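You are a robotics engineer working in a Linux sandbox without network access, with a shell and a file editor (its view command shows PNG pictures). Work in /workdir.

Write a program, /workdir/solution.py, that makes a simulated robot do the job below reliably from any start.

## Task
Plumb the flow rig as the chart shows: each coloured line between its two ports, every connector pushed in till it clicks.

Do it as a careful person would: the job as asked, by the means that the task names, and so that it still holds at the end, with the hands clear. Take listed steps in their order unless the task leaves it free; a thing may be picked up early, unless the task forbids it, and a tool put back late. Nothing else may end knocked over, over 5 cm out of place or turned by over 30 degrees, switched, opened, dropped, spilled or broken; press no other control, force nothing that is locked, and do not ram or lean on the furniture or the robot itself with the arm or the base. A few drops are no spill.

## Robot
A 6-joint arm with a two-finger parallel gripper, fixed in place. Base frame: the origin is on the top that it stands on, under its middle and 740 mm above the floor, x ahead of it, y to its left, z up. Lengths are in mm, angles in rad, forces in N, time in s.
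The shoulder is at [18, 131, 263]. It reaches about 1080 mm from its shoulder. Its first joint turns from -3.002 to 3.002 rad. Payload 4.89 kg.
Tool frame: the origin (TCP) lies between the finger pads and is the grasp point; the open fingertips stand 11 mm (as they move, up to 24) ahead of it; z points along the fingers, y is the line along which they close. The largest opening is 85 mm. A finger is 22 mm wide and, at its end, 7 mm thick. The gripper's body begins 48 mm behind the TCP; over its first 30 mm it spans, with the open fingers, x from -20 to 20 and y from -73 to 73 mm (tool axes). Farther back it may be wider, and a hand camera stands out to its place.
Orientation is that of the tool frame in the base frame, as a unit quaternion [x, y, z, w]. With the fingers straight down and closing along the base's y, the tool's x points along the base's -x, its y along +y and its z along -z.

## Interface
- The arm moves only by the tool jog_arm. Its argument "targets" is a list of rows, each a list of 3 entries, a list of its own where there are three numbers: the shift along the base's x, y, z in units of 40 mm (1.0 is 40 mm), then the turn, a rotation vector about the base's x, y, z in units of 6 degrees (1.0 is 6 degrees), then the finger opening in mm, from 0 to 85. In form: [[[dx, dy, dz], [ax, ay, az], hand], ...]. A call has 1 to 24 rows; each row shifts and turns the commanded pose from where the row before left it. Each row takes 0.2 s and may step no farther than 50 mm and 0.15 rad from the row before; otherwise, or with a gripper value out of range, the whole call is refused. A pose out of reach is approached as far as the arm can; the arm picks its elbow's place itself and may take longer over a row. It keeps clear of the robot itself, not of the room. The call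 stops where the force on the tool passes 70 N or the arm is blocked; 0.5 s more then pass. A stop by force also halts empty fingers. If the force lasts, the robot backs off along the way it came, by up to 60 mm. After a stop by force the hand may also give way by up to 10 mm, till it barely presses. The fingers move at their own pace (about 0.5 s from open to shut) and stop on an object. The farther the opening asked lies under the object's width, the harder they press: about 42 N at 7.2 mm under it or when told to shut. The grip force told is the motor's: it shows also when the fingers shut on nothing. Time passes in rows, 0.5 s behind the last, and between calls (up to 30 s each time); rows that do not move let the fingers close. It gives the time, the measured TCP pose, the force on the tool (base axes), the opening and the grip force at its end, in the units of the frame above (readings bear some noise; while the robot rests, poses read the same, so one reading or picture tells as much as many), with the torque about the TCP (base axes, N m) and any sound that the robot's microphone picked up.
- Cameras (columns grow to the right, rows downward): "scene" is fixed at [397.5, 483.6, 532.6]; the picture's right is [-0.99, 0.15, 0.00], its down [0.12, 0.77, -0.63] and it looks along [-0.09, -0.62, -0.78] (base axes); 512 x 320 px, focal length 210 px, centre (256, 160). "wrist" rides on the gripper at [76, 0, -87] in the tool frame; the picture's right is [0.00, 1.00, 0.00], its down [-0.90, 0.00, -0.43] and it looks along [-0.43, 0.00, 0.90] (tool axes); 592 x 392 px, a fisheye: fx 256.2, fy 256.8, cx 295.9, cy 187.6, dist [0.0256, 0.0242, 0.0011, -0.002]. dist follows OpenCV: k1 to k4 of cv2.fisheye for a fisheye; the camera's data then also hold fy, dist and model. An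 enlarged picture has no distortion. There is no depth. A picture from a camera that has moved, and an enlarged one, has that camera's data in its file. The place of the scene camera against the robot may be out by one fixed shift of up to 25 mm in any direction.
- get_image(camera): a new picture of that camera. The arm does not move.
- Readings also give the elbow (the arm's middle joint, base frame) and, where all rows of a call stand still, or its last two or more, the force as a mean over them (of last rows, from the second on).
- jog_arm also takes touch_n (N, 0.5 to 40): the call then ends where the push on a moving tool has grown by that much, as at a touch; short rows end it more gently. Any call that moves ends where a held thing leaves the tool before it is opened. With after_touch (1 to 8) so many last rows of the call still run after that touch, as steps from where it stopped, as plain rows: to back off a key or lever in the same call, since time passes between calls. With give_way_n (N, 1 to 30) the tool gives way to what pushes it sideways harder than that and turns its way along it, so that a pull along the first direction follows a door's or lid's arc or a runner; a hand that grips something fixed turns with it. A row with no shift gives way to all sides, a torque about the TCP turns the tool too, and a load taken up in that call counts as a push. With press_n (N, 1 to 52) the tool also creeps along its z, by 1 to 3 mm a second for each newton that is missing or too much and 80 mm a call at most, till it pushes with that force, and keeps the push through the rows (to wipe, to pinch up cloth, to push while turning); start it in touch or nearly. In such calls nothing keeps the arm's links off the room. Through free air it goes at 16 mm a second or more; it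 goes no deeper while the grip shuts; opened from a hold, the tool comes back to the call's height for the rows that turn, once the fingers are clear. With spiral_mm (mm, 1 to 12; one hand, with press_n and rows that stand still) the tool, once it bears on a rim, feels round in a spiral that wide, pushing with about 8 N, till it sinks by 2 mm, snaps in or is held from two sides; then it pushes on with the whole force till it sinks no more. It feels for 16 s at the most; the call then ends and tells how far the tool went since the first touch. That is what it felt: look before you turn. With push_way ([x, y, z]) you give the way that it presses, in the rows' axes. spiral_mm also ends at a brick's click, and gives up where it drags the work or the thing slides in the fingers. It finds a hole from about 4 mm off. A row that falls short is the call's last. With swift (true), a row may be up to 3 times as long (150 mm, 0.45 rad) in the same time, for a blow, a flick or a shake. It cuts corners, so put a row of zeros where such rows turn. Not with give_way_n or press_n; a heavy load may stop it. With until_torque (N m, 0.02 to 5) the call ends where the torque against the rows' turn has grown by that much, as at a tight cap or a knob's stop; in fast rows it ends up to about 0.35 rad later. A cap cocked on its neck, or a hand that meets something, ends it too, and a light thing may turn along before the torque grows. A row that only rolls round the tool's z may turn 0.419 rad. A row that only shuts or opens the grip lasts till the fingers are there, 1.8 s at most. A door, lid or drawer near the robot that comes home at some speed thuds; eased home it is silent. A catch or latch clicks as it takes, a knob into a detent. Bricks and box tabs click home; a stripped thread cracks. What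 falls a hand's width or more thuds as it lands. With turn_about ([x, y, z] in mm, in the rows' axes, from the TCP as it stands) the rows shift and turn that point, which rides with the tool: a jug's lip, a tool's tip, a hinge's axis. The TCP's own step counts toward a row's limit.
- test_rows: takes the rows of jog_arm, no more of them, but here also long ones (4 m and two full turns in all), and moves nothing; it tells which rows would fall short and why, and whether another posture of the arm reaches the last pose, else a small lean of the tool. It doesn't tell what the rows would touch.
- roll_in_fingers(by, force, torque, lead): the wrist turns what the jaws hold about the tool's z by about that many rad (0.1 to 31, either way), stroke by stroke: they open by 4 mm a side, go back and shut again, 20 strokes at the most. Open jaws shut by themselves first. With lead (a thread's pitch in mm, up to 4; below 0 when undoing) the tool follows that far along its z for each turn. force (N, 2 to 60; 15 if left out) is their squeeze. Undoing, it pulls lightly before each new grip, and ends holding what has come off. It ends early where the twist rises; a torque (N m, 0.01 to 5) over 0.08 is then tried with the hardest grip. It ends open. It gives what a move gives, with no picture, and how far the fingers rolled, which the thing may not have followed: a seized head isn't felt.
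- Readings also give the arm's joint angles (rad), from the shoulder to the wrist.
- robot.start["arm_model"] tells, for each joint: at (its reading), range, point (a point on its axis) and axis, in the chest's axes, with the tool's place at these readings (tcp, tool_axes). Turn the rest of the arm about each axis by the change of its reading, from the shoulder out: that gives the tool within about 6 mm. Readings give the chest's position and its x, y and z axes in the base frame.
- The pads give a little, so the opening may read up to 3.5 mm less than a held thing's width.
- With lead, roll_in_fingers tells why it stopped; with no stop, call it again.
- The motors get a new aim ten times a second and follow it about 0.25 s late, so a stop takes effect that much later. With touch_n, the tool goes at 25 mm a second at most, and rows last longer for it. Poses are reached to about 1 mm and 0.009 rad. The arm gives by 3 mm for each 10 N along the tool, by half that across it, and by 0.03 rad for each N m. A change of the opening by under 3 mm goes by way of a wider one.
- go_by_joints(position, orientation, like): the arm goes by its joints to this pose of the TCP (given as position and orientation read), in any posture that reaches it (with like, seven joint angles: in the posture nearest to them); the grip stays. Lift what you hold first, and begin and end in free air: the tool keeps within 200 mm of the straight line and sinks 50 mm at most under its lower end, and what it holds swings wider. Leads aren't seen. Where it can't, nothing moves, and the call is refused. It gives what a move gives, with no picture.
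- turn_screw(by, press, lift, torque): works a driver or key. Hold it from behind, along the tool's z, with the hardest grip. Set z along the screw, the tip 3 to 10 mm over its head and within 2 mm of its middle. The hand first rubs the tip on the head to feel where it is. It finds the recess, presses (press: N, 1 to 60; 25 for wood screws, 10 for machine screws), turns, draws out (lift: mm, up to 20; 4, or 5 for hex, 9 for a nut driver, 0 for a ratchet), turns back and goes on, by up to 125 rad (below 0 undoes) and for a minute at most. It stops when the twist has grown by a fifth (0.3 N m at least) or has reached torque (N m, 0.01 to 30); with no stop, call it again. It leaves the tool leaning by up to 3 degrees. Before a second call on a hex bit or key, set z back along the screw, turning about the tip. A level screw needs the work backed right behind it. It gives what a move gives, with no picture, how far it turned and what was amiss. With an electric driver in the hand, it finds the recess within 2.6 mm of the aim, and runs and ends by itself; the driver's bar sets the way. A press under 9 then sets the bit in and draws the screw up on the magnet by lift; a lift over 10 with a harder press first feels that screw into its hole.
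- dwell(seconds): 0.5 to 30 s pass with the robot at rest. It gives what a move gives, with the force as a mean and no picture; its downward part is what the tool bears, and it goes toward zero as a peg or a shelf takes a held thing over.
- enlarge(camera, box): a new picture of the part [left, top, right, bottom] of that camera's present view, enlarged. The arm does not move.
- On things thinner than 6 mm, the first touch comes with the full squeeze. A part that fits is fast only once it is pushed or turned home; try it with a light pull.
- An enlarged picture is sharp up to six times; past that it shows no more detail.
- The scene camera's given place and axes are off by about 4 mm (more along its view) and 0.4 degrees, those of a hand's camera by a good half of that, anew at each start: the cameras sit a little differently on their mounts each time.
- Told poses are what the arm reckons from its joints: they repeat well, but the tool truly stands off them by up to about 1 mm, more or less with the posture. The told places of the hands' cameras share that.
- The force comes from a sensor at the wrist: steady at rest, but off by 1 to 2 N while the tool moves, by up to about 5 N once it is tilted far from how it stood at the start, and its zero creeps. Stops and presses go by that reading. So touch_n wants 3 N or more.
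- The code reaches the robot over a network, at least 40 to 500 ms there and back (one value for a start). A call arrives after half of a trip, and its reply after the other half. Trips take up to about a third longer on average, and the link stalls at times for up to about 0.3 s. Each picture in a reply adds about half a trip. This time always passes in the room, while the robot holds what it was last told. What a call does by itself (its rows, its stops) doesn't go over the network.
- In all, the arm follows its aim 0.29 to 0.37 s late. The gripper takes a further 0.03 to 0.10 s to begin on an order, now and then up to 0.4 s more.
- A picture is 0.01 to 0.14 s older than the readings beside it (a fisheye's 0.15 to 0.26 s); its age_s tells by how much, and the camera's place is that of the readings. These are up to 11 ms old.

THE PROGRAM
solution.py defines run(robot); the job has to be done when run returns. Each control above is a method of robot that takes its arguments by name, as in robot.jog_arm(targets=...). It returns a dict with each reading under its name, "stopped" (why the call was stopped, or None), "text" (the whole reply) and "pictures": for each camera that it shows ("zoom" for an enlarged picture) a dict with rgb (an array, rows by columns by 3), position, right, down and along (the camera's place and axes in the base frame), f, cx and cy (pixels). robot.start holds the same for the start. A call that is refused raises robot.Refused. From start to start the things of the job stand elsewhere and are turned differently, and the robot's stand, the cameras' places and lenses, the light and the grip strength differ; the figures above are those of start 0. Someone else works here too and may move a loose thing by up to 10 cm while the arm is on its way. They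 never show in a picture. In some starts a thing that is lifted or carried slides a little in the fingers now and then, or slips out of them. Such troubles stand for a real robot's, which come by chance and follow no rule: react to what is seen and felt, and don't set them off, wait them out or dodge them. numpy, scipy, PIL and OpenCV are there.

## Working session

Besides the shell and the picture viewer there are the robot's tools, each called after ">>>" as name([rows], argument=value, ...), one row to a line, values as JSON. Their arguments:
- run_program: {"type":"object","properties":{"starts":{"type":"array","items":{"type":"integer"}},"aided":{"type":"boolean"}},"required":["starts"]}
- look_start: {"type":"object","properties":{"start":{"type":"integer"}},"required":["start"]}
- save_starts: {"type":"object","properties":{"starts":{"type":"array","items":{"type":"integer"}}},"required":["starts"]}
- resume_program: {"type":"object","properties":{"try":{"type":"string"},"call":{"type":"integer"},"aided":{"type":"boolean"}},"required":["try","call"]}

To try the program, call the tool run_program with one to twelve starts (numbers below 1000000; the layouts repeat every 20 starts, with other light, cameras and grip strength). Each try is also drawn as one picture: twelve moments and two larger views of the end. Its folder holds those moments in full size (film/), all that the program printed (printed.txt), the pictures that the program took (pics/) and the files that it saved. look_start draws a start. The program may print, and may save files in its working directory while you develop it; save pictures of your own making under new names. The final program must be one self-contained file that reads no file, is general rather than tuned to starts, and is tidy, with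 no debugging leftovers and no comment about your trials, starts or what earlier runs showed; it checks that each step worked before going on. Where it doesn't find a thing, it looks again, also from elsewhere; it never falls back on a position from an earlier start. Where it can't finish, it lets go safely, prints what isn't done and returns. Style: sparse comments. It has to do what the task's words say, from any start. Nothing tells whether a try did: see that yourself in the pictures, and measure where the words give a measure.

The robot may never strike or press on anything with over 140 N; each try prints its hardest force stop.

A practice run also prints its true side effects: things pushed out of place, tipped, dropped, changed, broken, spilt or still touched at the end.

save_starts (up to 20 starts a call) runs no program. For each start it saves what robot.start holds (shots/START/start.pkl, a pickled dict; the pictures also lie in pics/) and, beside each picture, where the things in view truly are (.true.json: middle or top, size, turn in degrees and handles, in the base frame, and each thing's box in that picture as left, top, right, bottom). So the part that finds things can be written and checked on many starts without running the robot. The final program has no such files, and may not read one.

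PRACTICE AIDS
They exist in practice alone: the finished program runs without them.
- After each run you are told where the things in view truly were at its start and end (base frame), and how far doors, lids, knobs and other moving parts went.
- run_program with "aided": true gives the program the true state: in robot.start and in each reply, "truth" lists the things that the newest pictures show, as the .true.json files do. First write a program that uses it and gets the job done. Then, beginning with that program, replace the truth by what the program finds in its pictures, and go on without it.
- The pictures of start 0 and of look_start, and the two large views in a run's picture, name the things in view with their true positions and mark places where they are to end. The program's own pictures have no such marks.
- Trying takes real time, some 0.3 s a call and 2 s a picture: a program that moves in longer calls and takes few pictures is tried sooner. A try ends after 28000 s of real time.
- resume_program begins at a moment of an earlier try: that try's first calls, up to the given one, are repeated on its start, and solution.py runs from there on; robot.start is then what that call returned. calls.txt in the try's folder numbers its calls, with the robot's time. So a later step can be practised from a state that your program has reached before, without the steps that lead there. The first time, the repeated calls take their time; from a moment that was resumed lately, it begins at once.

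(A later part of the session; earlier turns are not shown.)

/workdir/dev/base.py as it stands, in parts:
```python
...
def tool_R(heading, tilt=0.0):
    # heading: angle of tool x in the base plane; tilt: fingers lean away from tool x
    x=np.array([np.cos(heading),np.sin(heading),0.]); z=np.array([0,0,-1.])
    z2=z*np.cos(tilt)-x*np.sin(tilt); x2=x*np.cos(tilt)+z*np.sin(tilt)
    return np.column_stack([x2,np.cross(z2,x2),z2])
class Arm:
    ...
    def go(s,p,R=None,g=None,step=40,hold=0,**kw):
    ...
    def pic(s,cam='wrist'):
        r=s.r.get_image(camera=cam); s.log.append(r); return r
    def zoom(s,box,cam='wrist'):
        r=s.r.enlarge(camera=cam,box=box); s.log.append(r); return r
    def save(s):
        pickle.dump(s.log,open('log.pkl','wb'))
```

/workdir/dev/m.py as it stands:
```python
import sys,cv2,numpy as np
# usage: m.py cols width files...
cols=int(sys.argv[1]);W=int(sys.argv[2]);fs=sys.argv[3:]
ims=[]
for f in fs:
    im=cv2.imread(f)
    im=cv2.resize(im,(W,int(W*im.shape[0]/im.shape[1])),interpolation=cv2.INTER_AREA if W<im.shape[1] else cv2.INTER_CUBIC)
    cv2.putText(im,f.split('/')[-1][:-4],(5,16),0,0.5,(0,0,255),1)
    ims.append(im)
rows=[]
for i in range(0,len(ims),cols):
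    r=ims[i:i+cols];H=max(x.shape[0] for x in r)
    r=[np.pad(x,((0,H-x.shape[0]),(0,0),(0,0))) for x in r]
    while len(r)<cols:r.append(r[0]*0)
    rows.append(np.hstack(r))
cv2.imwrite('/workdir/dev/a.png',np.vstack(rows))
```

>>> run_program(starts=[10], aided=true)

```text
start 10: the program ran to its end; ended at 40 s after 39 calls; force stops 0; side effects: none; picture: runs/005_start10/film.png
truly, at the start (base frame, mm): blue line middle [785.0, 85.0, 3.0]; blue luer connector middle [803.0, -16.0, 6.0], turned 178.0 degrees; blue luer connector middle [759.0, -14.0, 6.0], turned 178.0 degrees; red line middle [553.0, 35.0, 3.0]; red luer connector middle [588.0, -62.0, 6.0], turned -173.0 degrees; red luer connector middle [544.0, -68.0, 6.0], turned -173.0 degrees; yellow line middle [923.0, 79.0, 3.0]; yellow luer connector middle [893.0, -20.0, 6.0], turned 151.0 degrees; yellow luer connector middle [855.0, 2.0, 6.0], turned 151.0 degrees; green line middle [696.0, 84.0, 3.0]; green luer connector middle [699.0, -19.0, 6.0], turned 169.0 degrees; green luer connector middle [656.0, -11.0, 6.0], turned 169.0 degrees
truly, at the end (base frame, mm): blue line middle [785.0, 85.0, 3.0]; blue luer connector middle [803.0, -16.0, 6.0], turned 178.0 degrees; blue luer connector middle [759.0, -14.0, 6.0], turned 178.0 degrees; red line middle [551.0, 35.0, 3.0]; red luer connector middle [588.0, -62.0, 6.0], turned -170.0 degrees; red luer connector middle [544.0, -68.0, 6.0], turned -173.0 degrees; yellow line middle [923.0, 79.0, 3.0]; yellow luer connector middle [893.0, -20.0, 6.0], turned 151.0 degrees; yellow luer connector middle [855.0, 2.0, 6.0], turned 151.0 degrees; green line middle [569.0, -17.0, 11.0]; green luer connector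 middle [581.0, -116.0, 7.0], turned -179.0 degrees; green luer connector middle [643.0, -83.0, 7.0], turned -127.0 degrees; plumbing chart middle [754.0, -365.0, 193.0], turned 179.0 degrees
.116, 0.118] | contact_force: [-0.8, 15.6, 1.1] | mean force: [0.03, 15.79, 0.88] | ft_torque: [0.39, -0.01, -0.01] | finger_gap: 12.1 | grip_force: 25.9  | [('stopped', None), ('mean force', [0.03, 15.79, 0.88]), ("joints allow a turn about the tool's z of", [1.745, -4.189])]
go [ 579.5 -124.2   68.5] [579.3, -117.7, 68.6] [-0.6, 17.5, 0.8] None
    time_s: 31.6 | position: [579.3, -117.7, 68.6] | orientation: [0.696, 0.699, -0.115, 0.117] | contact_force: [-0.6, 17.5, 0.8] | mean force: [-0.15, 17.74, 0.64] | ft_torque: [0.49, -0.02, 0.0] | finger_gap: 11.7 | grip_force: 26.1  | [('stopped', None), ('mean force', [-0.15, 17.74, 0.64]), ("joints allow a turn about the tool's z of", [1.745, -4.189])]
go [ 579.5 -125.7   68.5] [579.1, -117.9, 68.7] [0.2, 20.9, -0.7] None
    time_s: 33.0 | position: [579.1, -117.9, 68.7] | orientation: [0.696, 0.7, -0.113, 0.115] | contact_force: [0.2, 20.9, -0.7] | mean force: [0.21, 20.94, -0.81] | ft_torque: [0.64, 0.01, 0.0] | finger_gap: 12.1 | grip_force: 25.5  | [('stopped', None), ('mean force', [0.21, 20.94, -0.81]), ("joints allow a turn about the tool's z of", [1.745, -4.189])]
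go [ 579.5 -127.2   68.5] [579.0, -118.4, 68.7] [0.3, 24.3, -0.1] None
    time_s: 34.3 | position: [579.0, -118.4, 68.7] | orientation: [0.696, 0.7, -0.113, 0.114] | contact_force: [0.3, 24.3, -0.1] | mean force: [-0.08, 23.77, 0.42] | ft_torque: [0.72, 0.06, -0.03] | finger_gap: 11.7 | grip_force: 25.7  | [('stopped', None), ('mean force', [-0.08, 23.77, 0.42]), ("joints allow a turn about the tool's z of", [1.745, -4.189])]
go [ 579.5 -128.7   68.5] [579.1, -119.2, 68.5] [0.5, 27.8, -0.5] None
    time_s: 35.6 | position: [579.1, -119.2, 68.5] | orientation: [0.696, 0.7, -0.112, 0.113] | contact_force: [0.5, 27.8, -0.5] | mean force: [0.19, 27.94, 0.74] | ft_torque: [0.69, 0.09, -0.03] | finger_gap: 11.7 | grip_force: 25.4  | [('stopped', None), ('mean force', [0.19, 27.94, 0.74]), ("joints allow a turn about the tool's z of", [1.745, -4.189])]
go [ 579.5 -128.7   68.5] [579.3, -118.8, 68.7] [0.0, -1.0, -0.1] None
    time_s: 38.4 | position: [579.3, -118.8, 68.7] | orientation: [0.696, 0.7, -0.113, 0.113] | contact_force: [0.0, -1.0, -0.1] | mean force: [0.11, -0.91, -0.01] | ft_torque: [0.1, 0.02, -0.01] | finger_gap: 29.6 | grip_force: 0.1  | [('stopped', None), ('mean force', [0.11, -0.91, -0.01]), ("joints allow a turn about the tool's z of", [1.745, -4.189])]
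go [ 579.5 -108.7  128.5] [578.9, -109.0, 129.2] [-0.1, -1.5, 0.7] None
```

```bash
cd /workdir/runs/005_start10; grep time_s printed.txt | sed "s/(\"joints.*//; s/time_s: //; s/position: //; s/orientation: //; s/contact_force: [^|]*|//; s/('mean force.*//"; cd pics; python3 /workdir/dev/m.py 5 400 $(ls *.png | tail -n +3)
```

```text
    6.7 | [699.1, -16.4, 25.9] | [0.759, 0.627, -0.135, 0.112] |  mean force: [-1.1, -1.9, 2.68] | ft_torque: [0.23, 0.05, -0.01] | finger_gap: 30.0 | grip_force: 0.4  | [('stopped', None), 
    9.1 | [699.5, -15.9, 26.6] | [0.759, 0.627, -0.135, 0.112] |  mean force: [-0.65, -1.52, 3.74] | ft_torque: [0.23, 0.04, -0.02] | finger_gap: 12.1 | grip_force: 25.8  | [('stopped', None), 
    10.8 | [699.4, -15.8, 69.4] | [0.759, 0.627, -0.135, 0.112] |  mean force: [-0.1, -1.56, 0.4] | ft_torque: [0.2, 0.04, -0.04] | finger_gap: 12.1 | grip_force: 25.4  | [('stopped', None), 
    13.3 | [579.3, -71.7, 69.4] | [0.697, 0.696, -0.122, 0.122] |  mean force: [-0.65, -1.98, 0.47] | ft_torque: [0.25, -0.01, 0.0] | finger_gap: 12.1 | grip_force: 26.0  | [('stopped', None), 
    15.0 | [579.7, -96.9, 69.2] | [0.697, 0.696, -0.122, 0.122] |  mean force: [0.03, -1.99, 0.52] | ft_torque: [0.2, 0.03, -0.02] | finger_gap: 12.1 | grip_force: 26.2  | [('stopped', None), 
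    16.6 | [579.7, -107.6, 69.1] | [0.697, 0.696, -0.122, 0.122] |  mean force: [-0.12, -1.28, 0.16] | ft_torque: [0.1, 0.04, -0.02] | finger_gap: 12.1 | grip_force: 25.7  | [('stopped', None), 
    18.1 | [579.7, -109.2, 68.9] | [0.697, 0.696, -0.122, 0.122] |  mean force: [-0.28, -1.29, 0.17] | ft_torque: [0.15, -0.02, 0.01] | finger_gap: 12.1 | grip_force: 26.5  | [('stopped', None), 
    19.6 | [579.1, -110.6, 69.1] | [0.697, 0.696, -0.122, 0.122] |  mean force: [-0.22, -1.66, -0.24] | ft_torque: [0.18, 0.03, -0.01] | finger_gap: 12.1 | grip_force: 26.3  | [('stopped', None), 
    21.0 | [579.2, -112.6, 68.8] | [0.697, 0.696, -0.122, 0.122] |  mean force: [-0.73, -1.19, 0.5] | ft_torque: [0.16, -0.11, 0.04] | finger_gap: 12.1 | grip_force: 25.6  | [('stopped', None), 
    22.3 | [579.2, -113.4, 68.9] | [0.697, 0.696, -0.122, 0.122] |  mean force: [-0.57, -1.06, 0.96] | ft_torque: [0.11, -0.04, 0.01] | finger_gap: 12.1 | grip_force: 26.2  | [('stopped', None), 
    23.6 | [579.7, -115.4, 68.7] | [0.697, 0.696, -0.122, 0.122] |  mean force: [-0.44, -0.58, 0.42] | ft_torque: [0.05, -0.06, 0.02] | finger_gap: 12.1 | grip_force: 25.7  | [('stopped', None), 
    25.0 | [579.8, -116.6, 68.8] | [0.697, 0.696, -0.122, 0.122] |  mean force: [-0.48, -0.68, 0.51] | ft_torque: [0.15, -0.01, 0.0] | finger_gap: 12.1 | grip_force: 25.9  | [('stopped', None), 
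    26.3 | [579.5, -116.7, 69.3] | [0.697, 0.697, -0.12, 0.121] |  mean force: [-0.09, 5.08, 0.32] | ft_torque: [0.29, 0.04, -0.02] | finger_gap: 12.1 | grip_force: 25.4  | [('stopped', None), 
    27.6 | [579.6, -116.8, 69.2] | [0.697, 0.697, -0.12, 0.12] |  mean force: [-1.01, 7.9, 1.26] | ft_torque: [0.31, 0.03, -0.02] | finger_gap: 12.1 | grip_force: 25.8  | [('stopped', None), 
    28.9 | [579.4, -117.0, 69.2] | [0.696, 0.699, -0.117, 0.119] |  mean force: [0.64, 12.69, 1.3] | ft_torque: [0.37, 0.0, 0.01] | finger_gap: 12.1 | grip_force: 25.7  | [('stopped', None), 
    30.3 | [579.3, -117.2, 68.8] | [0.696, 0.699, -0.116, 0.118] |  mean force: [0.03, 15.79, 0.88] | ft_torque: [0.39, -0.01, -0.01] | finger_gap: 12.1 | grip_force: 25.9  | [('stopped', None), 
    31.6 | [579.3, -117.7, 68.6] | [0.696, 0.699, -0.115, 0.117] |  mean force: [-0.15, 17.74, 0.64] | ft_torque: [0.49, -0.02, 0.0] | finger_gap: 11.7 | grip_force: 26.1  | [('stopped', None), 
    33.0 | [579.1, -117.9, 68.7] | [0.696, 0.7, -0.113, 0.115] |  mean force: [0.21, 20.94, -0.81] | ft_torque: [0.64, 0.01, 0.0] | finger_gap: 12.1 | grip_force: 25.5  | [('stopped', None), 
    34.3 | [579.0, -118.4, 68.7] | [0.696, 0.7, -0.113, 0.114] |  mean force: [-0.08, 23.77, 0.42] | ft_torque: [0.72, 0.06, -0.03] | finger_gap: 11.7 | grip_force: 25.7  | [('stopped', None), 
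    35.6 | [579.1, -119.2, 68.5] | [0.696, 0.7, -0.112, 0.113] |  mean force: [0.19, 27.94, 0.74] | ft_torque: [0.69, 0.09, -0.03] | finger_gap: 11.7 | grip_force: 25.4  | [('stopped', None), 
    38.4 | [579.3, -118.8, 68.7] | [0.696, 0.7, -0.113, 0.113] |  mean force: [0.11, -0.91, -0.01] | ft_torque: [0.1, 0.02, -0.01] | finger_gap: 29.6 | grip_force: 0.1  | [('stopped', None), 
```

View /workdir/dev/a.png

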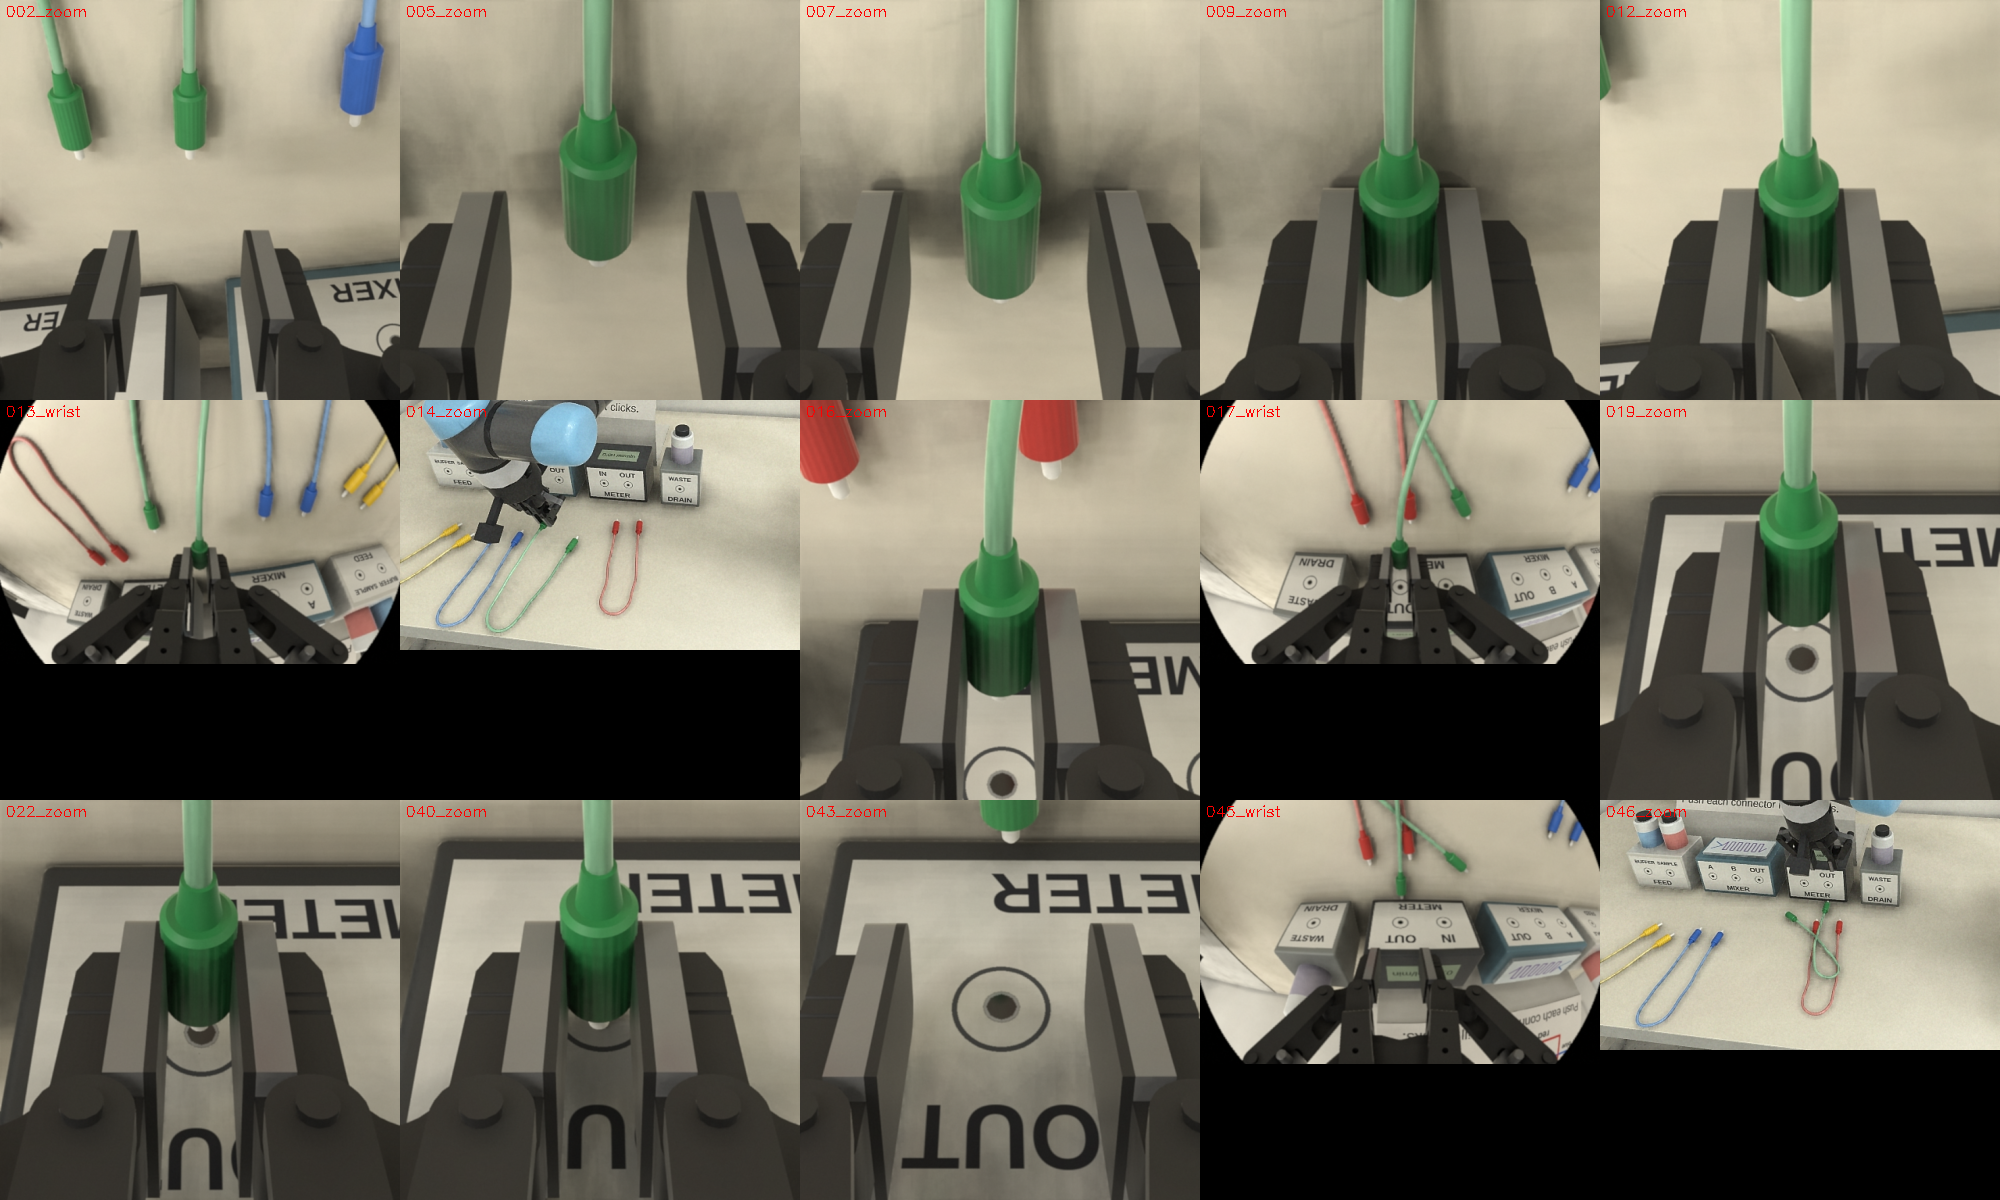

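```bash
cd /workdir; cat runs/005_start10/calls.txt | head -22 | tr '\n' ';'; cat dev/base.py > solution.py; cat >> solution.py <<'E'
def show(r): print('   ',r['time_s'],r['position'],r['orientation'],r.get('mean force',r['contact_force']),r['ft_torque'],r['finger_gap'],[ (k,v) for k,v in r.items() if k not in ('text','pictures','truth','time_s','position','orientation','contact_force','ft_torque','finger_gap','grip_force','joint angles','elbow','chest position','chest axes','mean force',"joints allow a turn about the tool's z of")])
def run(robot):
    a=Arm(robot); a.g=0
    th=np.radians(20)
    cp=np.array([2.,0,19.5])
    R=tool_R(np.pi/2,th)
    for z in (150,250,350,470):
        a.go([699,20,z],R,hold=3); show(a.last)
        a.zoom([0,0,400,320],'scene')
    a.pic()
    a.go([620,80,330],R,step=20); a.zoom([0,0,400,320],'scene')
    a.go([600,0,200],R,step=20); a.zoom([0,0,400,320],'scene')
    port=np.array([579.5,-140,45.5])
    p=port+[0,18.5,0]-R@cp
    a.go(p+[0,40,0],R,hold=2,step=20); show(a.last)
    a.zoom([0,100,300,320],'scene')
    a.go(p+[0,15,0],R,hold=2); show(a.last)
    a.zoom([246,190,346,290])
    a.go(p+[0,2,0],R,hold=2); show(a.last)
    a.zoom([246,190,346,290])
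    for i in range(18):
        a.go(a.p+[0,-1.2,0],hold=2); show(a.last)
        if i%4==3: a.zoom([246,190,346,290])
        if np.linalg.norm(a.last['contact_force'])>28: break
    a.zoom([246,190,346,290])
    a.go(a.p,g=30,hold=3); show(a.last)
    a.zoom([246,190,346,290])
    a.go(a.p+[0,20,60]);
    a.pic()
    a.zoom([100,150,300,320],'scene')
    a.save()
E
sed -i "s/^        print('go'.*//" solution.py
```

```text
1 3.5 s jog_arm;2 3.6 s enlarge;3 5.2 s jog_arm;4 5.3 s enlarge;5 6.7 s jog_arm;6 6.9 s enlarge;7 9.1 s jog_arm;8 9.2 s enlarge;9 10.8 s jog_arm;10 10.9 s enlarge;11 11.1 s get_image;12 11.3 s enlarge;13 13.3 s jog_arm;14 13.4 s enlarge;15 13.6 s get_image;16 15.0 s jog_arm;17 15.2 s enlarge;18 16.6 s jog_arm;19 16.7 s enlarge;20 18.1 s jog_arm;21 19.6 s jog_arm;22 21.0 s jog_arm;
```

>>> resume_program(try="runs/005_start10", call=9, aided=true)

```text
start 10: the program ran to its end; ended at 52 s after 40 calls; force stops 0; side effects: none; picture: runs/006_start10/film.png
truly, at the start (base frame, mm): blue line middle [785.0, 85.0, 3.0]; blue luer connector middle [803.0, -16.0, 6.0], turned 178.0 degrees; blue luer connector middle [759.0, -14.0, 6.0], turned 178.0 degrees; red line middle [553.0, 35.0, 3.0]; red luer connector middle [588.0, -62.0, 6.0], turned -173.0 degrees; red luer connector middle [544.0, -68.0, 6.0], turned -173.0 degrees; yellow line middle [923.0, 79.0, 3.0]; yellow luer connector middle [893.0, -20.0, 6.0], turned 151.0 degrees; yellow luer connector middle [855.0, 2.0, 6.0], turned 151.0 degrees; green line middle [696.0, 84.0, 3.0]; green luer connector middle [699.0, -19.0, 6.0], turned 169.0 degrees; green luer connector middle [656.0, -11.0, 6.0], turned 169.0 degrees
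truly, at the end (base frame, mm): blue line middle [787.0, 85.0, 3.0]; blue luer connector middle [803.0, -16.0, 6.0], turned 178.0 degrees; blue luer connector middle [760.0, -13.0, 6.0], turned 175.0 degrees; red line middle [553.0, 35.0, 3.0]; red luer connector middle [588.0, -62.0, 6.0], turned -173.0 degrees; red luer connector middle [544.0, -68.0, 6.0], turned -173.0 degrees; yellow line middle [923.0, 79.0, 3.0]; yellow luer connector middle [893.0, -20.0, 6.0], turned 151.0 degrees; yellow luer connector middle [855.0, 2.0, 6.0], turned 151.0 degrees; green line middle [583.0, 156.0, -60.0]; green luer connector middle [568.0, 33.0, 6.0], turned -171.0 degrees; plumbing chart middle [754.0, -365.0, 193.0], turned 179.0 degrees
 [698.4, 20.1, 150.1] [0.697, 0.696, -0.121, 0.123] [-0.32, -1.4, 0.18] [0.19, -0.05, 0.0] 12.1 [('stopped', None)]
    14.8 [698.6, 20.1, 250.3] [0.697, 0.696, -0.122, 0.123] [-0.19, -1.6, 0.59] [0.21, 0.05, -0.03] 12.1 [('stopped', None)]
    17.0 [698.8, 20.0, 350.2] [0.697, 0.696, -0.121, 0.123] [-0.56, -1.21, 0.51] [0.17, -0.01, 0.0] 12.1 [('stopped', None)]
    19.1 [698.6, 19.4, 470.1] [0.697, 0.696, -0.122, 0.123] [-0.32, -1.72, 0.58] [0.18, 0.09, -0.04] 12.1 [('stopped', None)]
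    27.5 [578.8, -76.1, 65.2] [0.697, 0.696, -0.121, 0.123] [0.12, -1.36, 0.37] [0.2, 0.02, -0.01] 12.1 [('stopped', None)]
    29.0 [578.8, -101.7, 65.1] [0.697, 0.696, -0.121, 0.123] [-0.13, -1.11, 0.16] [0.07, 0.02, 0.0] 12.1 [('stopped', None)]
    30.5 [579.0, -114.5, 64.9] [0.697, 0.696, -0.121, 0.123] [-0.04, -0.82, 0.22] [0.13, -0.01, 0.0] 12.1 [('stopped', None)]
    32.1 [578.2, -115.6, 64.7] [0.697, 0.696, -0.121, 0.123] [-0.64, -1.16, 0.34] [0.18, -0.04, 0.01] 12.1 [('stopped', None)]
    33.5 [578.6, -116.8, 64.9] [0.697, 0.696, -0.12, 0.121] [-0.38, 1.22, 0.97] [0.32, -0.01, -0.02] 12.1 [('stopped', None)]
    34.8 [578.7, -116.9, 64.8] [0.697, 0.696, -0.12, 0.121] [-0.47, 4.21, 1.32] [0.29, 0.05, -0.04] 12.1 [('stopped', None)]
    36.2 [578.8, -117.0, 64.7] [0.697, 0.697, -0.118, 0.12] [-0.6, 7.24, 1.48] [0.32, 0.01, -0.01] 12.1 [('stopped', None)]
    37.7 [579.1, -117.1, 64.5] [0.697, 0.697, -0.117, 0.119] [-1.06, 9.97, 1.35] [0.36, 0.06, -0.04] 12.1 [('stopped', None)]
    39.0 [578.8, -117.2, 64.8] [0.697, 0.698, -0.116, 0.117] [1.26, 12.25, -0.4] [0.49, 0.02, 0.0] 12.1 [('stopped', None)]
    40.4 [578.7, -117.3, 64.7] [0.697, 0.698, -0.115, 0.117] [0.68, 15.29, 1.68] [0.54, 0.01, -0.01] 12.1 [('stopped', None)]
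    41.7 [578.2, -117.2, 64.6] [0.696, 0.699, -0.115, 0.116] [0.36, 18.41, 1.87] [0.51, 0.02, -0.02] 12.1 [('stopped', None)]
    43.2 [578.0, -117.4, 64.8] [0.697, 0.699, -0.113, 0.114] [0.39, 20.84, 0.72] [0.69, -0.03, 0.01] 12.1 [('stopped', None)]
    44.5 [577.9, -117.7, 64.6] [0.697, 0.699, -0.113, 0.114] [-0.3, 23.21, 2.36] [0.72, 0.04, -0.03] 11.7 [('stopped', None)]
    45.9 [578.1, -118.0, 64.4] [0.697, 0.699, -0.112, 0.113] [-0.05, 26.38, 2.54] [0.83, 0.05, -0.03] 11.7 [('stopped', None)]
    47.2 [578.0, -118.4, 64.2] [0.697, 0.699, -0.112, 0.112] [-0.43, 29.22, 2.81] [0.75, 0.05, -0.03] 11.7 [('stopped', None)]
    50.2 [578.1, -117.9, 64.1] [0.696, 0.7, -0.112, 0.112] [0.03, -1.3, 0.17] [0.14, 0.02, -0.02] 29.6 [('stopped', None)]
```

```bash
cd /workdir/runs/006_start10/pics; ls *.png | tr '\n' ' '; python3 /workdir/dev/m.py 5 400 $(ls *.png | tail -n 18)
```

```text
014_zoom.png 016_zoom.png 019_zoom.png 021_zoom.png 022_wrist.png 025_zoom.png 027_zoom.png 030_zoom.png 032_zoom.png 034_zoom.png 040_zoom.png 046_zoom.png 052_zoom.png 053_zoom.png 056_zoom.png 058_wrist.png 059_zoom.png 
```

View /workdir/dev/a.png

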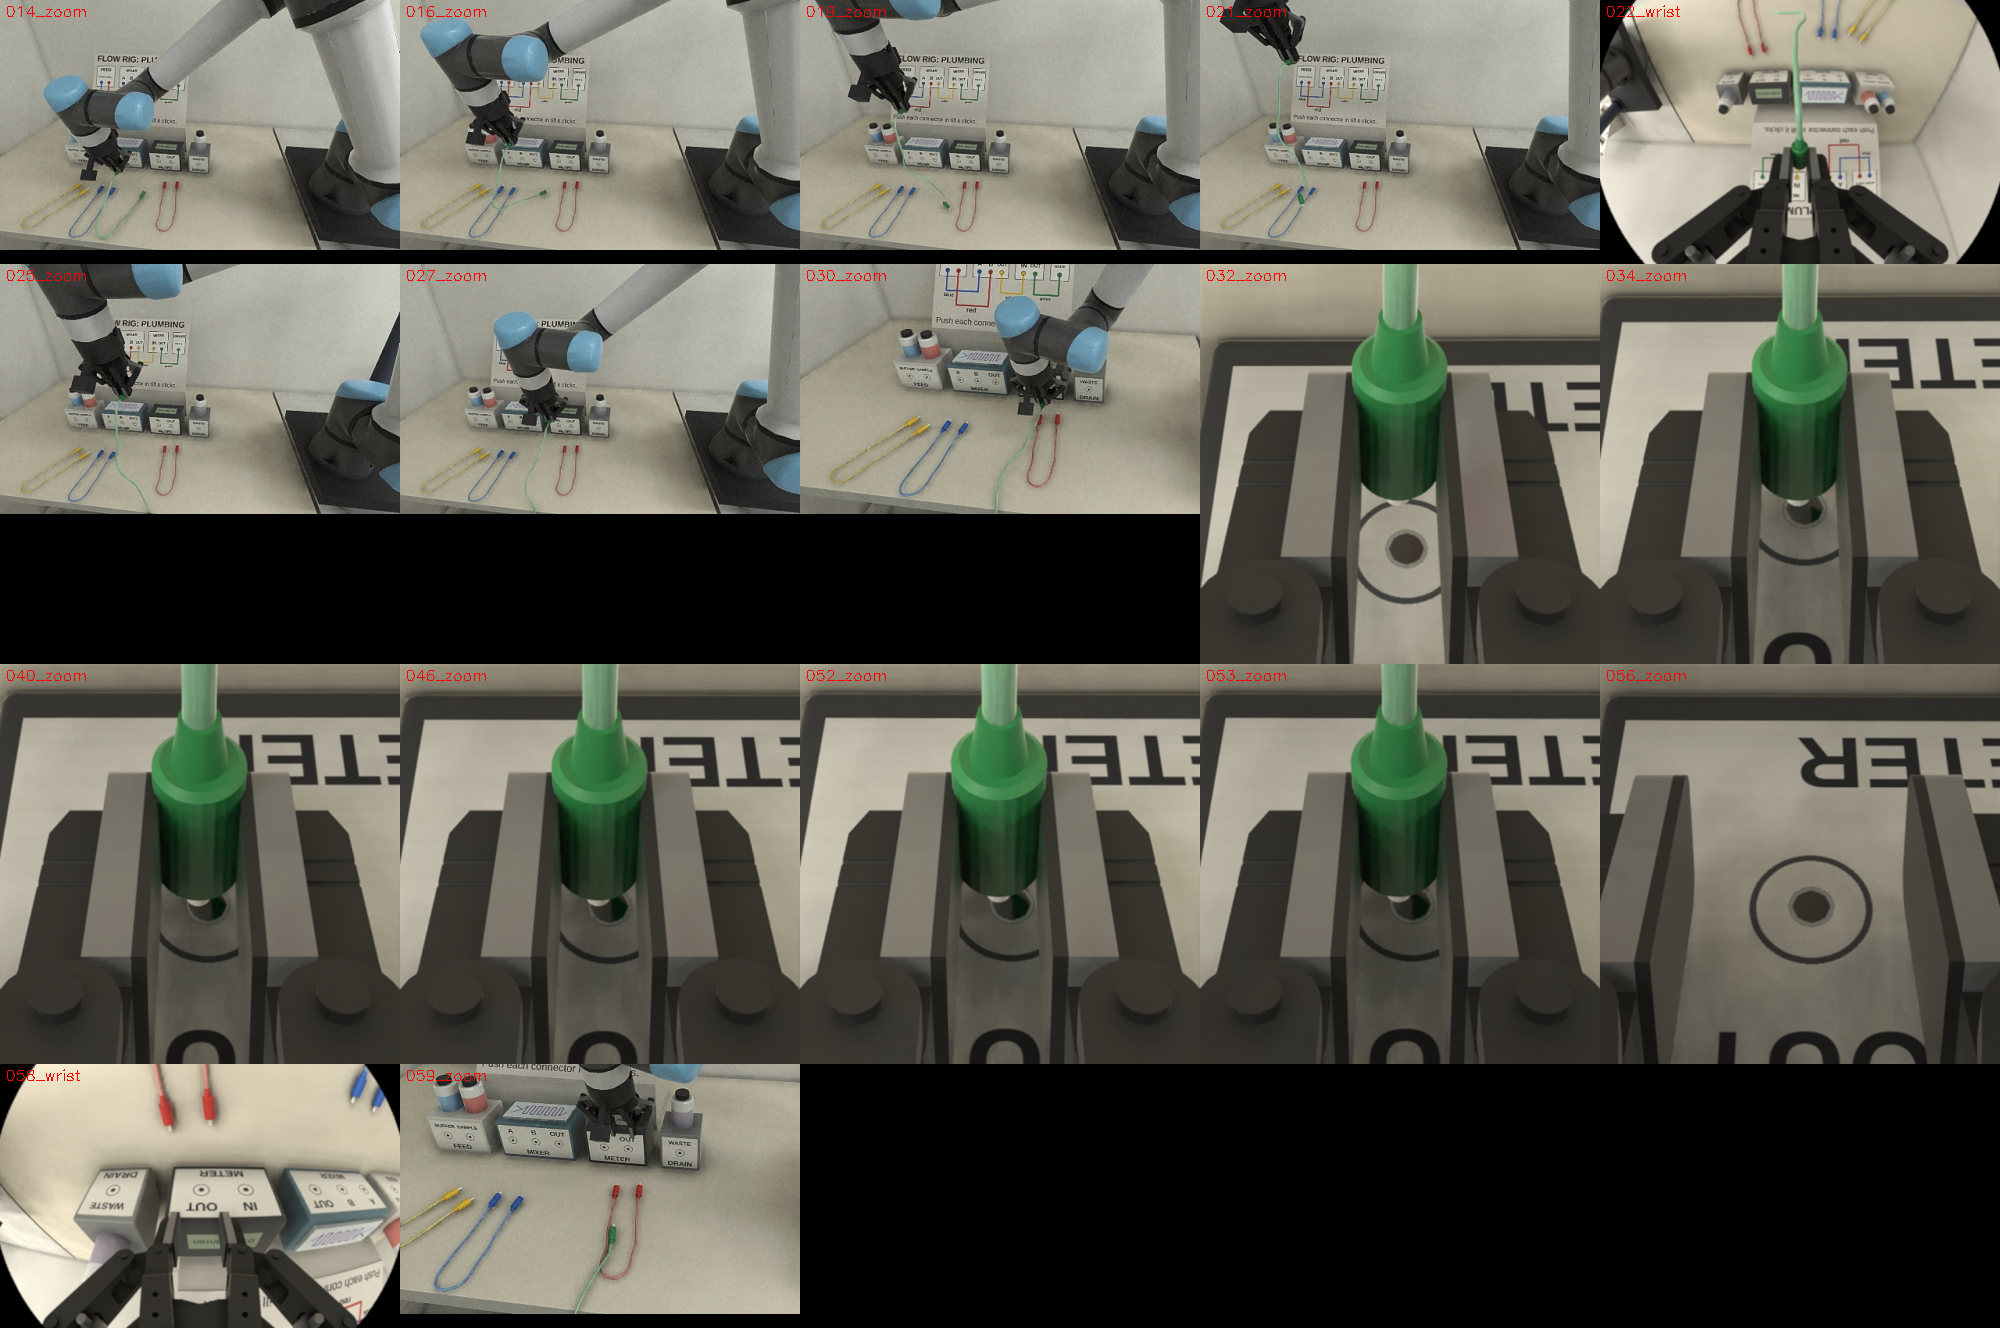

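```bash
cd /workdir; cat runs/006_start10/calls.txt | head -34 | tr '\n' ';'; cat dev/base.py > solution.py; cat >> solution.py <<'E'
def show(r): print('   ',r['time_s'],r['position'],r['orientation'],r.get('mean force',r['contact_force']),r['ft_torque'],r['finger_gap'],[ (k,v) for k,v in r.items() if k not in ('text','pictures','truth','time_s','position','orientation','contact_force','ft_torque','finger_gap','grip_force','joint angles','elbow','chest position','chest axes','mean force',"joints allow a turn about the tool's z of")])
def run(robot):
    a=Arm(robot); a.g=0
    show(a.last)
    r=robot.jog_arm(targets=[[[0,0,0],[0,0,0],0]]*3,press_n=20,spiral_mm=3,push_way=[0,-1,0]); show(r); print(r['text'])
    a.zoom([246,190,346,290])
    a.go(a.p,hold=2); show(a.last)
    for i in range(10):
        a.go(a.p+[0,1.5,0],hold=2); show(a.last)
        if a.last['contact_force'][1]<-6: break
    a.zoom([246,190,346,290])
    a.go(a.p+[0,-2,0],hold=2); show(a.last)
    a.go(a.p,g=30,hold=3); show(a.last)
    a.zoom([246,190,346,290])
    a.go(np.array(a.p)+[0,20,60]);
    a.pic()
    a.zoom([150,170,270,260],'scene')
    a.save()
E
sed -i "s/^        print('go'.*//" solution.py
```

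```text
1 3.5 s jog_arm;2 3.6 s enlarge;3 5.2 s jog_arm;4 5.3 s enlarge;5 6.7 s jog_arm;6 6.9 s enlarge;7 9.1 s jog_arm;8 9.2 s enlarge;9 10.8 s jog_arm;10 12.7 s jog_arm;11 12.8 s enlarge;12 14.8 s jog_arm;13 15.0 s enlarge;14 17.0 s jog_arm;15 17.1 s enlarge;16 19.1 s jog_arm;17 19.2 s enlarge;18 19.4 s get_image;19 22.0 s jog_arm;20 22.2 s enlarge;21 24.6 s jog_arm;22 24.7 s enlarge;23 27.5 s jog_arm;24 27.6 s enlarge;25 29.0 s jog_arm;26 29.1 s enlarge;27 30.5 s jog_arm;28 30.7 s enlarge;29 32.1 s jog_arm;30 33.5 s jog_arm;31 34.8 s jog_arm;32 36.2 s jog_arm;33 36.3 s enlarge;34 37.7 s jog_arm;
```

```bash
cd /workdir; python3 - <<'E'
s=open('solution.py').read()
s=s.replace("    a.zoom([246,190,346,290])\n    a.go(a.p,hold=2); show(a.last)","    a.p=np.array(r['position']);a.zoom([246,190,346,290])\n    a.go(a.p,hold=2); show(a.last)")
open('solution.py','w').write(s)
E
```

```text
(no output)
```

>>> resume_program(try="runs/006_start10", call=27, aided=true)

```text
start 10: the program ran to its end; ended at 59 s after 20 calls; force stops 0; side effects: none; picture: runs/007_start10/film.png
truly, at the start (base frame, mm): blue line middle [785.0, 85.0, 3.0]; blue luer connector middle [803.0, -16.0, 6.0], turned 178.0 degrees; blue luer connector middle [759.0, -14.0, 6.0], turned 178.0 degrees; red line middle [553.0, 35.0, 3.0]; red luer connector middle [588.0, -62.0, 6.0], turned -173.0 degrees; red luer connector middle [544.0, -68.0, 6.0], turned -173.0 degrees; yellow line middle [923.0, 79.0, 3.0]; yellow luer connector middle [893.0, -20.0, 6.0], turned 151.0 degrees; yellow luer connector middle [855.0, 2.0, 6.0], turned 151.0 degrees; green line middle [696.0, 84.0, 3.0]; green luer connector middle [699.0, -19.0, 6.0], turned 169.0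 degrees; green luer connector middle [656.0, -11.0, 6.0], turned 169.0 degrees
truly, at the end (base frame, mm): blue line middle [785.0, 85.0, 3.0]; blue luer connector middle [803.0, -16.0, 6.0], turned 178.0 degrees; blue luer connector middle [759.0, -14.0, 6.0], turned 178.0 degrees; red line middle [553.0, 35.0, 3.0]; red luer connector middle [588.0, -62.0, 6.0], turned -172.0 degrees; red luer connector middle [544.0, -68.0, 6.0], turned -173.0 degrees; yellow line middle [923.0, 79.0, 3.0]; yellow luer connector middle [893.0, -20.0, 6.0], turned 151.0 degrees; yellow luer connector middle [855.0, 2.0, 6.0], turned 151.0 degrees; green line middle [577.0, 0.0, 8.0]; green luer connector middle [622.0, -94.0, 8.0], turned -159.0 degrees; green luer connector middle [664.0, 61.0, 6.0], turned -49.0 degrees; plumbing chart middle [754.0, -365.0, 193.0], turned 179.0 degrees
ommanded pose is now the measured one'), ('the tool went since the first touch', [0.4, -4.6, 1.7]), ('stopped in row 3', 'it sank and bears again, or is held from two sides; the commanded pose is now the measured one')]
time_s: 38.7
position: [580.1, -123.3, 67.0]
orientation: [0.7, 0.702, -0.095, 0.089]
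contact_force: [0.3, -0.7, 0.3]
mean force: [-0.35, 7.95, 1.64]
ft_torque: [0.08, 0.06, -0.06]
finger_gap: 12.1
grip_force: 25.7
joint angles: [-0.375, 0.522, 0.0, 2.094, 2.707, 1.815, 1.183]
elbow: [260.0, -71.1, 631.0]
joints allow a turn about the tool's z of: [1.745, -4.189]
the tool went since the first touch: [0.4, -4.6, 1.7]
chest position: [0.2, -0.0, 262.9]
chest axes: [[1.0, -0.0001, 0.0], [0.0001, 1.0, 0.0], [0.0, 0.0, 1.0]]
stopped in row 3: it sank and bears again, or is held from two sides; the commanded pose is now the measured one
    40.2 [580.1, -123.3, 67.0] [0.701, 0.701, -0.094, 0.089] [0.08, -0.74, 0.25] [0.13, 0.02, -0.02] 12.1 [('stopped', None)]
    41.6 [580.1, -123.2, 66.9] [0.701, 0.701, -0.095, 0.09] [0.08, -3.68, -0.32] [0.02, -0.02, -0.01] 12.1 [('stopped', None)]
    42.9 [580.2, -121.6, 67.1] [0.701, 0.701, -0.095, 0.09] [0.43, -5.09, 0.23] [0.14, -0.06, 0.02] 12.1 [('stopped', None)]
    44.2 [580.0, -119.0, 66.8] [0.7, 0.702, -0.093, 0.089] [0.56, -2.31, 0.37] [0.2, -0.02, 0.01] 12.1 [('stopped', None)]
    45.6 [579.8, -117.9, 67.0] [0.701, 0.701, -0.094, 0.088] [-0.05, -1.56, 0.18] [0.2, -0.01, 0.0] 12.1 [('stopped', None)]
    46.9 [579.8, -115.8, 66.9] [0.701, 0.701, -0.094, 0.088] [-0.41, -1.67, -0.4] [0.16, -0.04, 0.01] 12.1 [('stopped', None)]
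    48.2 [580.6, -114.5, 66.9] [0.701, 0.701, -0.094, 0.088] [-0.56, -1.51, -0.47] [0.19, -0.05, 0.0] 12.1 [('stopped', None)]
    49.6 [580.2, -112.6, 66.8] [0.701, 0.701, -0.094, 0.088] [-0.33, -1.12, -0.52] [0.08, -0.02, -0.01] 12.1 [('stopped', None)]
    50.9 [580.3, -111.5, 66.9] [0.701, 0.701, -0.094, 0.089] [-0.5, -1.33, -0.04] [0.16, -0.03, 0.0] 12.1 [('stopped', None)]
    52.2 [580.0, -110.5, 66.6] [0.701, 0.701, -0.094, 0.089] [-0.66, -1.54, 0.43] [0.21, -0.09, 0.02] 12.1 [('stopped', None)]
    53.6 [579.9, -108.7, 66.7] [0.701, 0.701, -0.094, 0.088] [-0.49, -2.02, -0.06] [0.27, -0.05, 0.0] 12.1 [('stopped', None)]
    55.1 [579.9, -110.3, 67.4] [0.701, 0.701, -0.094, 0.088] [0.08, -1.51, 0.13] [0.19, 0.05, -0.03] 12.1 [('stopped', None)]
    56.9 [579.9, -110.3, 67.3] [0.701, 0.701, -0.094, 0.088] [0.07, -1.54, 0.25] [0.22, 0.02, -0.02] 29.6 [('stopped', None)]
```

```bash
cd /workdir/runs/007_start10/; head -c 900 printed.txt; cd pics; python3 /workdir/dev/m.py 5 400 $(ls *.png | tail -n 5)
```

```text
    30.5 [579.1, -114.9, 64.9] [0.697, 0.696, -0.121, 0.123] [-0.04, -0.92, 0.24] [0.1, 0.0, 0.0] 12.1 [('stopped', None), ('arm_model', {'at': [0.39183, -0.16703, 0.0, 1.88583, 1.71845, 1.56992, 0.39183], 'range': [[-2.96706, 2.96706], [-1.65806, 1.95477], [0.0, 0.0], [0.03491, 2.86234], [-1.15192, 4.76475], [-2.96706, 2.96706], [-3.05433, 3.05433]], 'point': [[60.0, 0.0, 0.0], [7.3, 127.5, 0.0], [7.3, 127.5, 0.0], [-8.0, -20.5, 419.1], [350.3, 127.6, 361.4], [301.8, 244.9, 361.4], [394.2, 283.2, 261.3]], 'axis': [[0.0, 0.0, 1.0], [-0.3819, 0.9242, 0.0], [0.0, 0.0, 0.0], [-0.3819, 0.9242, 0.0], [0.3819, -0.9242, 0.0], [-0.9242, -0.382, 0.0003], [-0.0006, 0.0007, -1.0]], 'slides': [False, False, False, False, False, False, False], 'tcp': [394.1, 283.3, 119.3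], 'tool_axes': [[-1.0, -0.0001, 0.0006], [-0.0001, 1.0, 0.0007], [-0.0006, 0.0007, -1.0]]})]
    38.7 [580.1, -123.3, 67.0] [0.7, 0
```

View /workdir/dev/a.png

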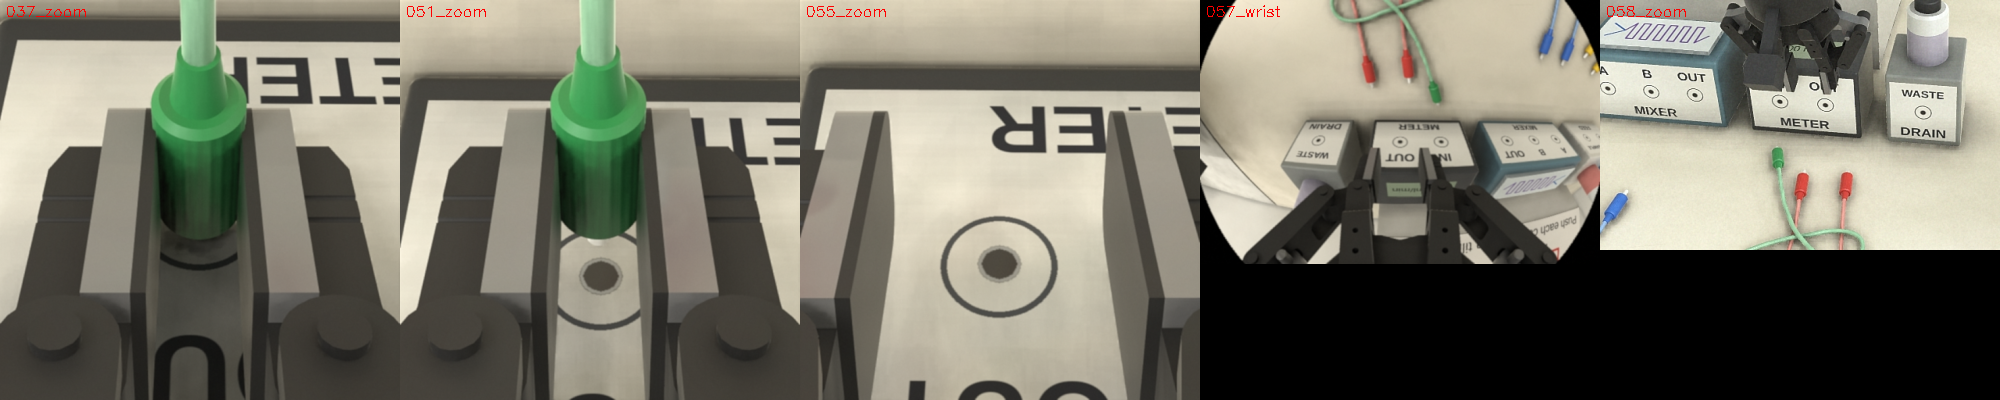

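```bash
cd /workdir; sed -n 2p runs/007_start10/printed.txt; cat dev/base.py > solution.py; cat >> solution.py <<'E'
def show(r): print('   ',r['time_s'],r['position'],r['orientation'],r.get('mean force',r['contact_force']),r['ft_torque'],r['finger_gap'],[ (k,v) for k,v in r.items() if k not in ('text','pictures','truth','time_s','position','orientation','contact_force','ft_torque','finger_gap','grip_force','joint angles','elbow','chest position','chest axes','mean force',"joints allow a turn about the tool's z of",'arm_model')])
def run(robot):
    a=Arm(robot); a.g=0
    show(a.last)
    a.go(a.p+[1.1,0,0.5],hold=2); show(a.last)
    a.zoom([246,190,346,290])
    for i in range(24):
        a.go(a.p+[0,-1.2,0],hold=2); show(a.last)
        if i%5==4: a.zoom([246,190,346,290])
        if np.linalg.norm(a.last['contact_force'])>32: break
    a.zoom([246,190,346,290])
    for i in range(20):
        a.go(a.p+[0,1.5,0],hold=2); show(a.last)
        if a.last['contact_force'][1]<-20: break
    a.zoom([246,190,346,290])
    a.save()
E
sed -i "s/^        print('go'.*//" solution.py
```

```text
    38.7 [580.1, -123.3, 67.0] [0.7, 0.702, -0.095, 0.089] [-0.35, 7.95, 1.64] [0.08, 0.06, -0.06] 12.1 [('stopped', 'stopped in row 3: it sank and bears again, or is held from two sides; the commanded pose is now the measured one'), ('the tool went since the first touch', [0.4, -4.6, 1.7]), ('stopped in row 3', 'it sank and bears again, or is held from two sides; the commanded pose is now the measured one')]
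```

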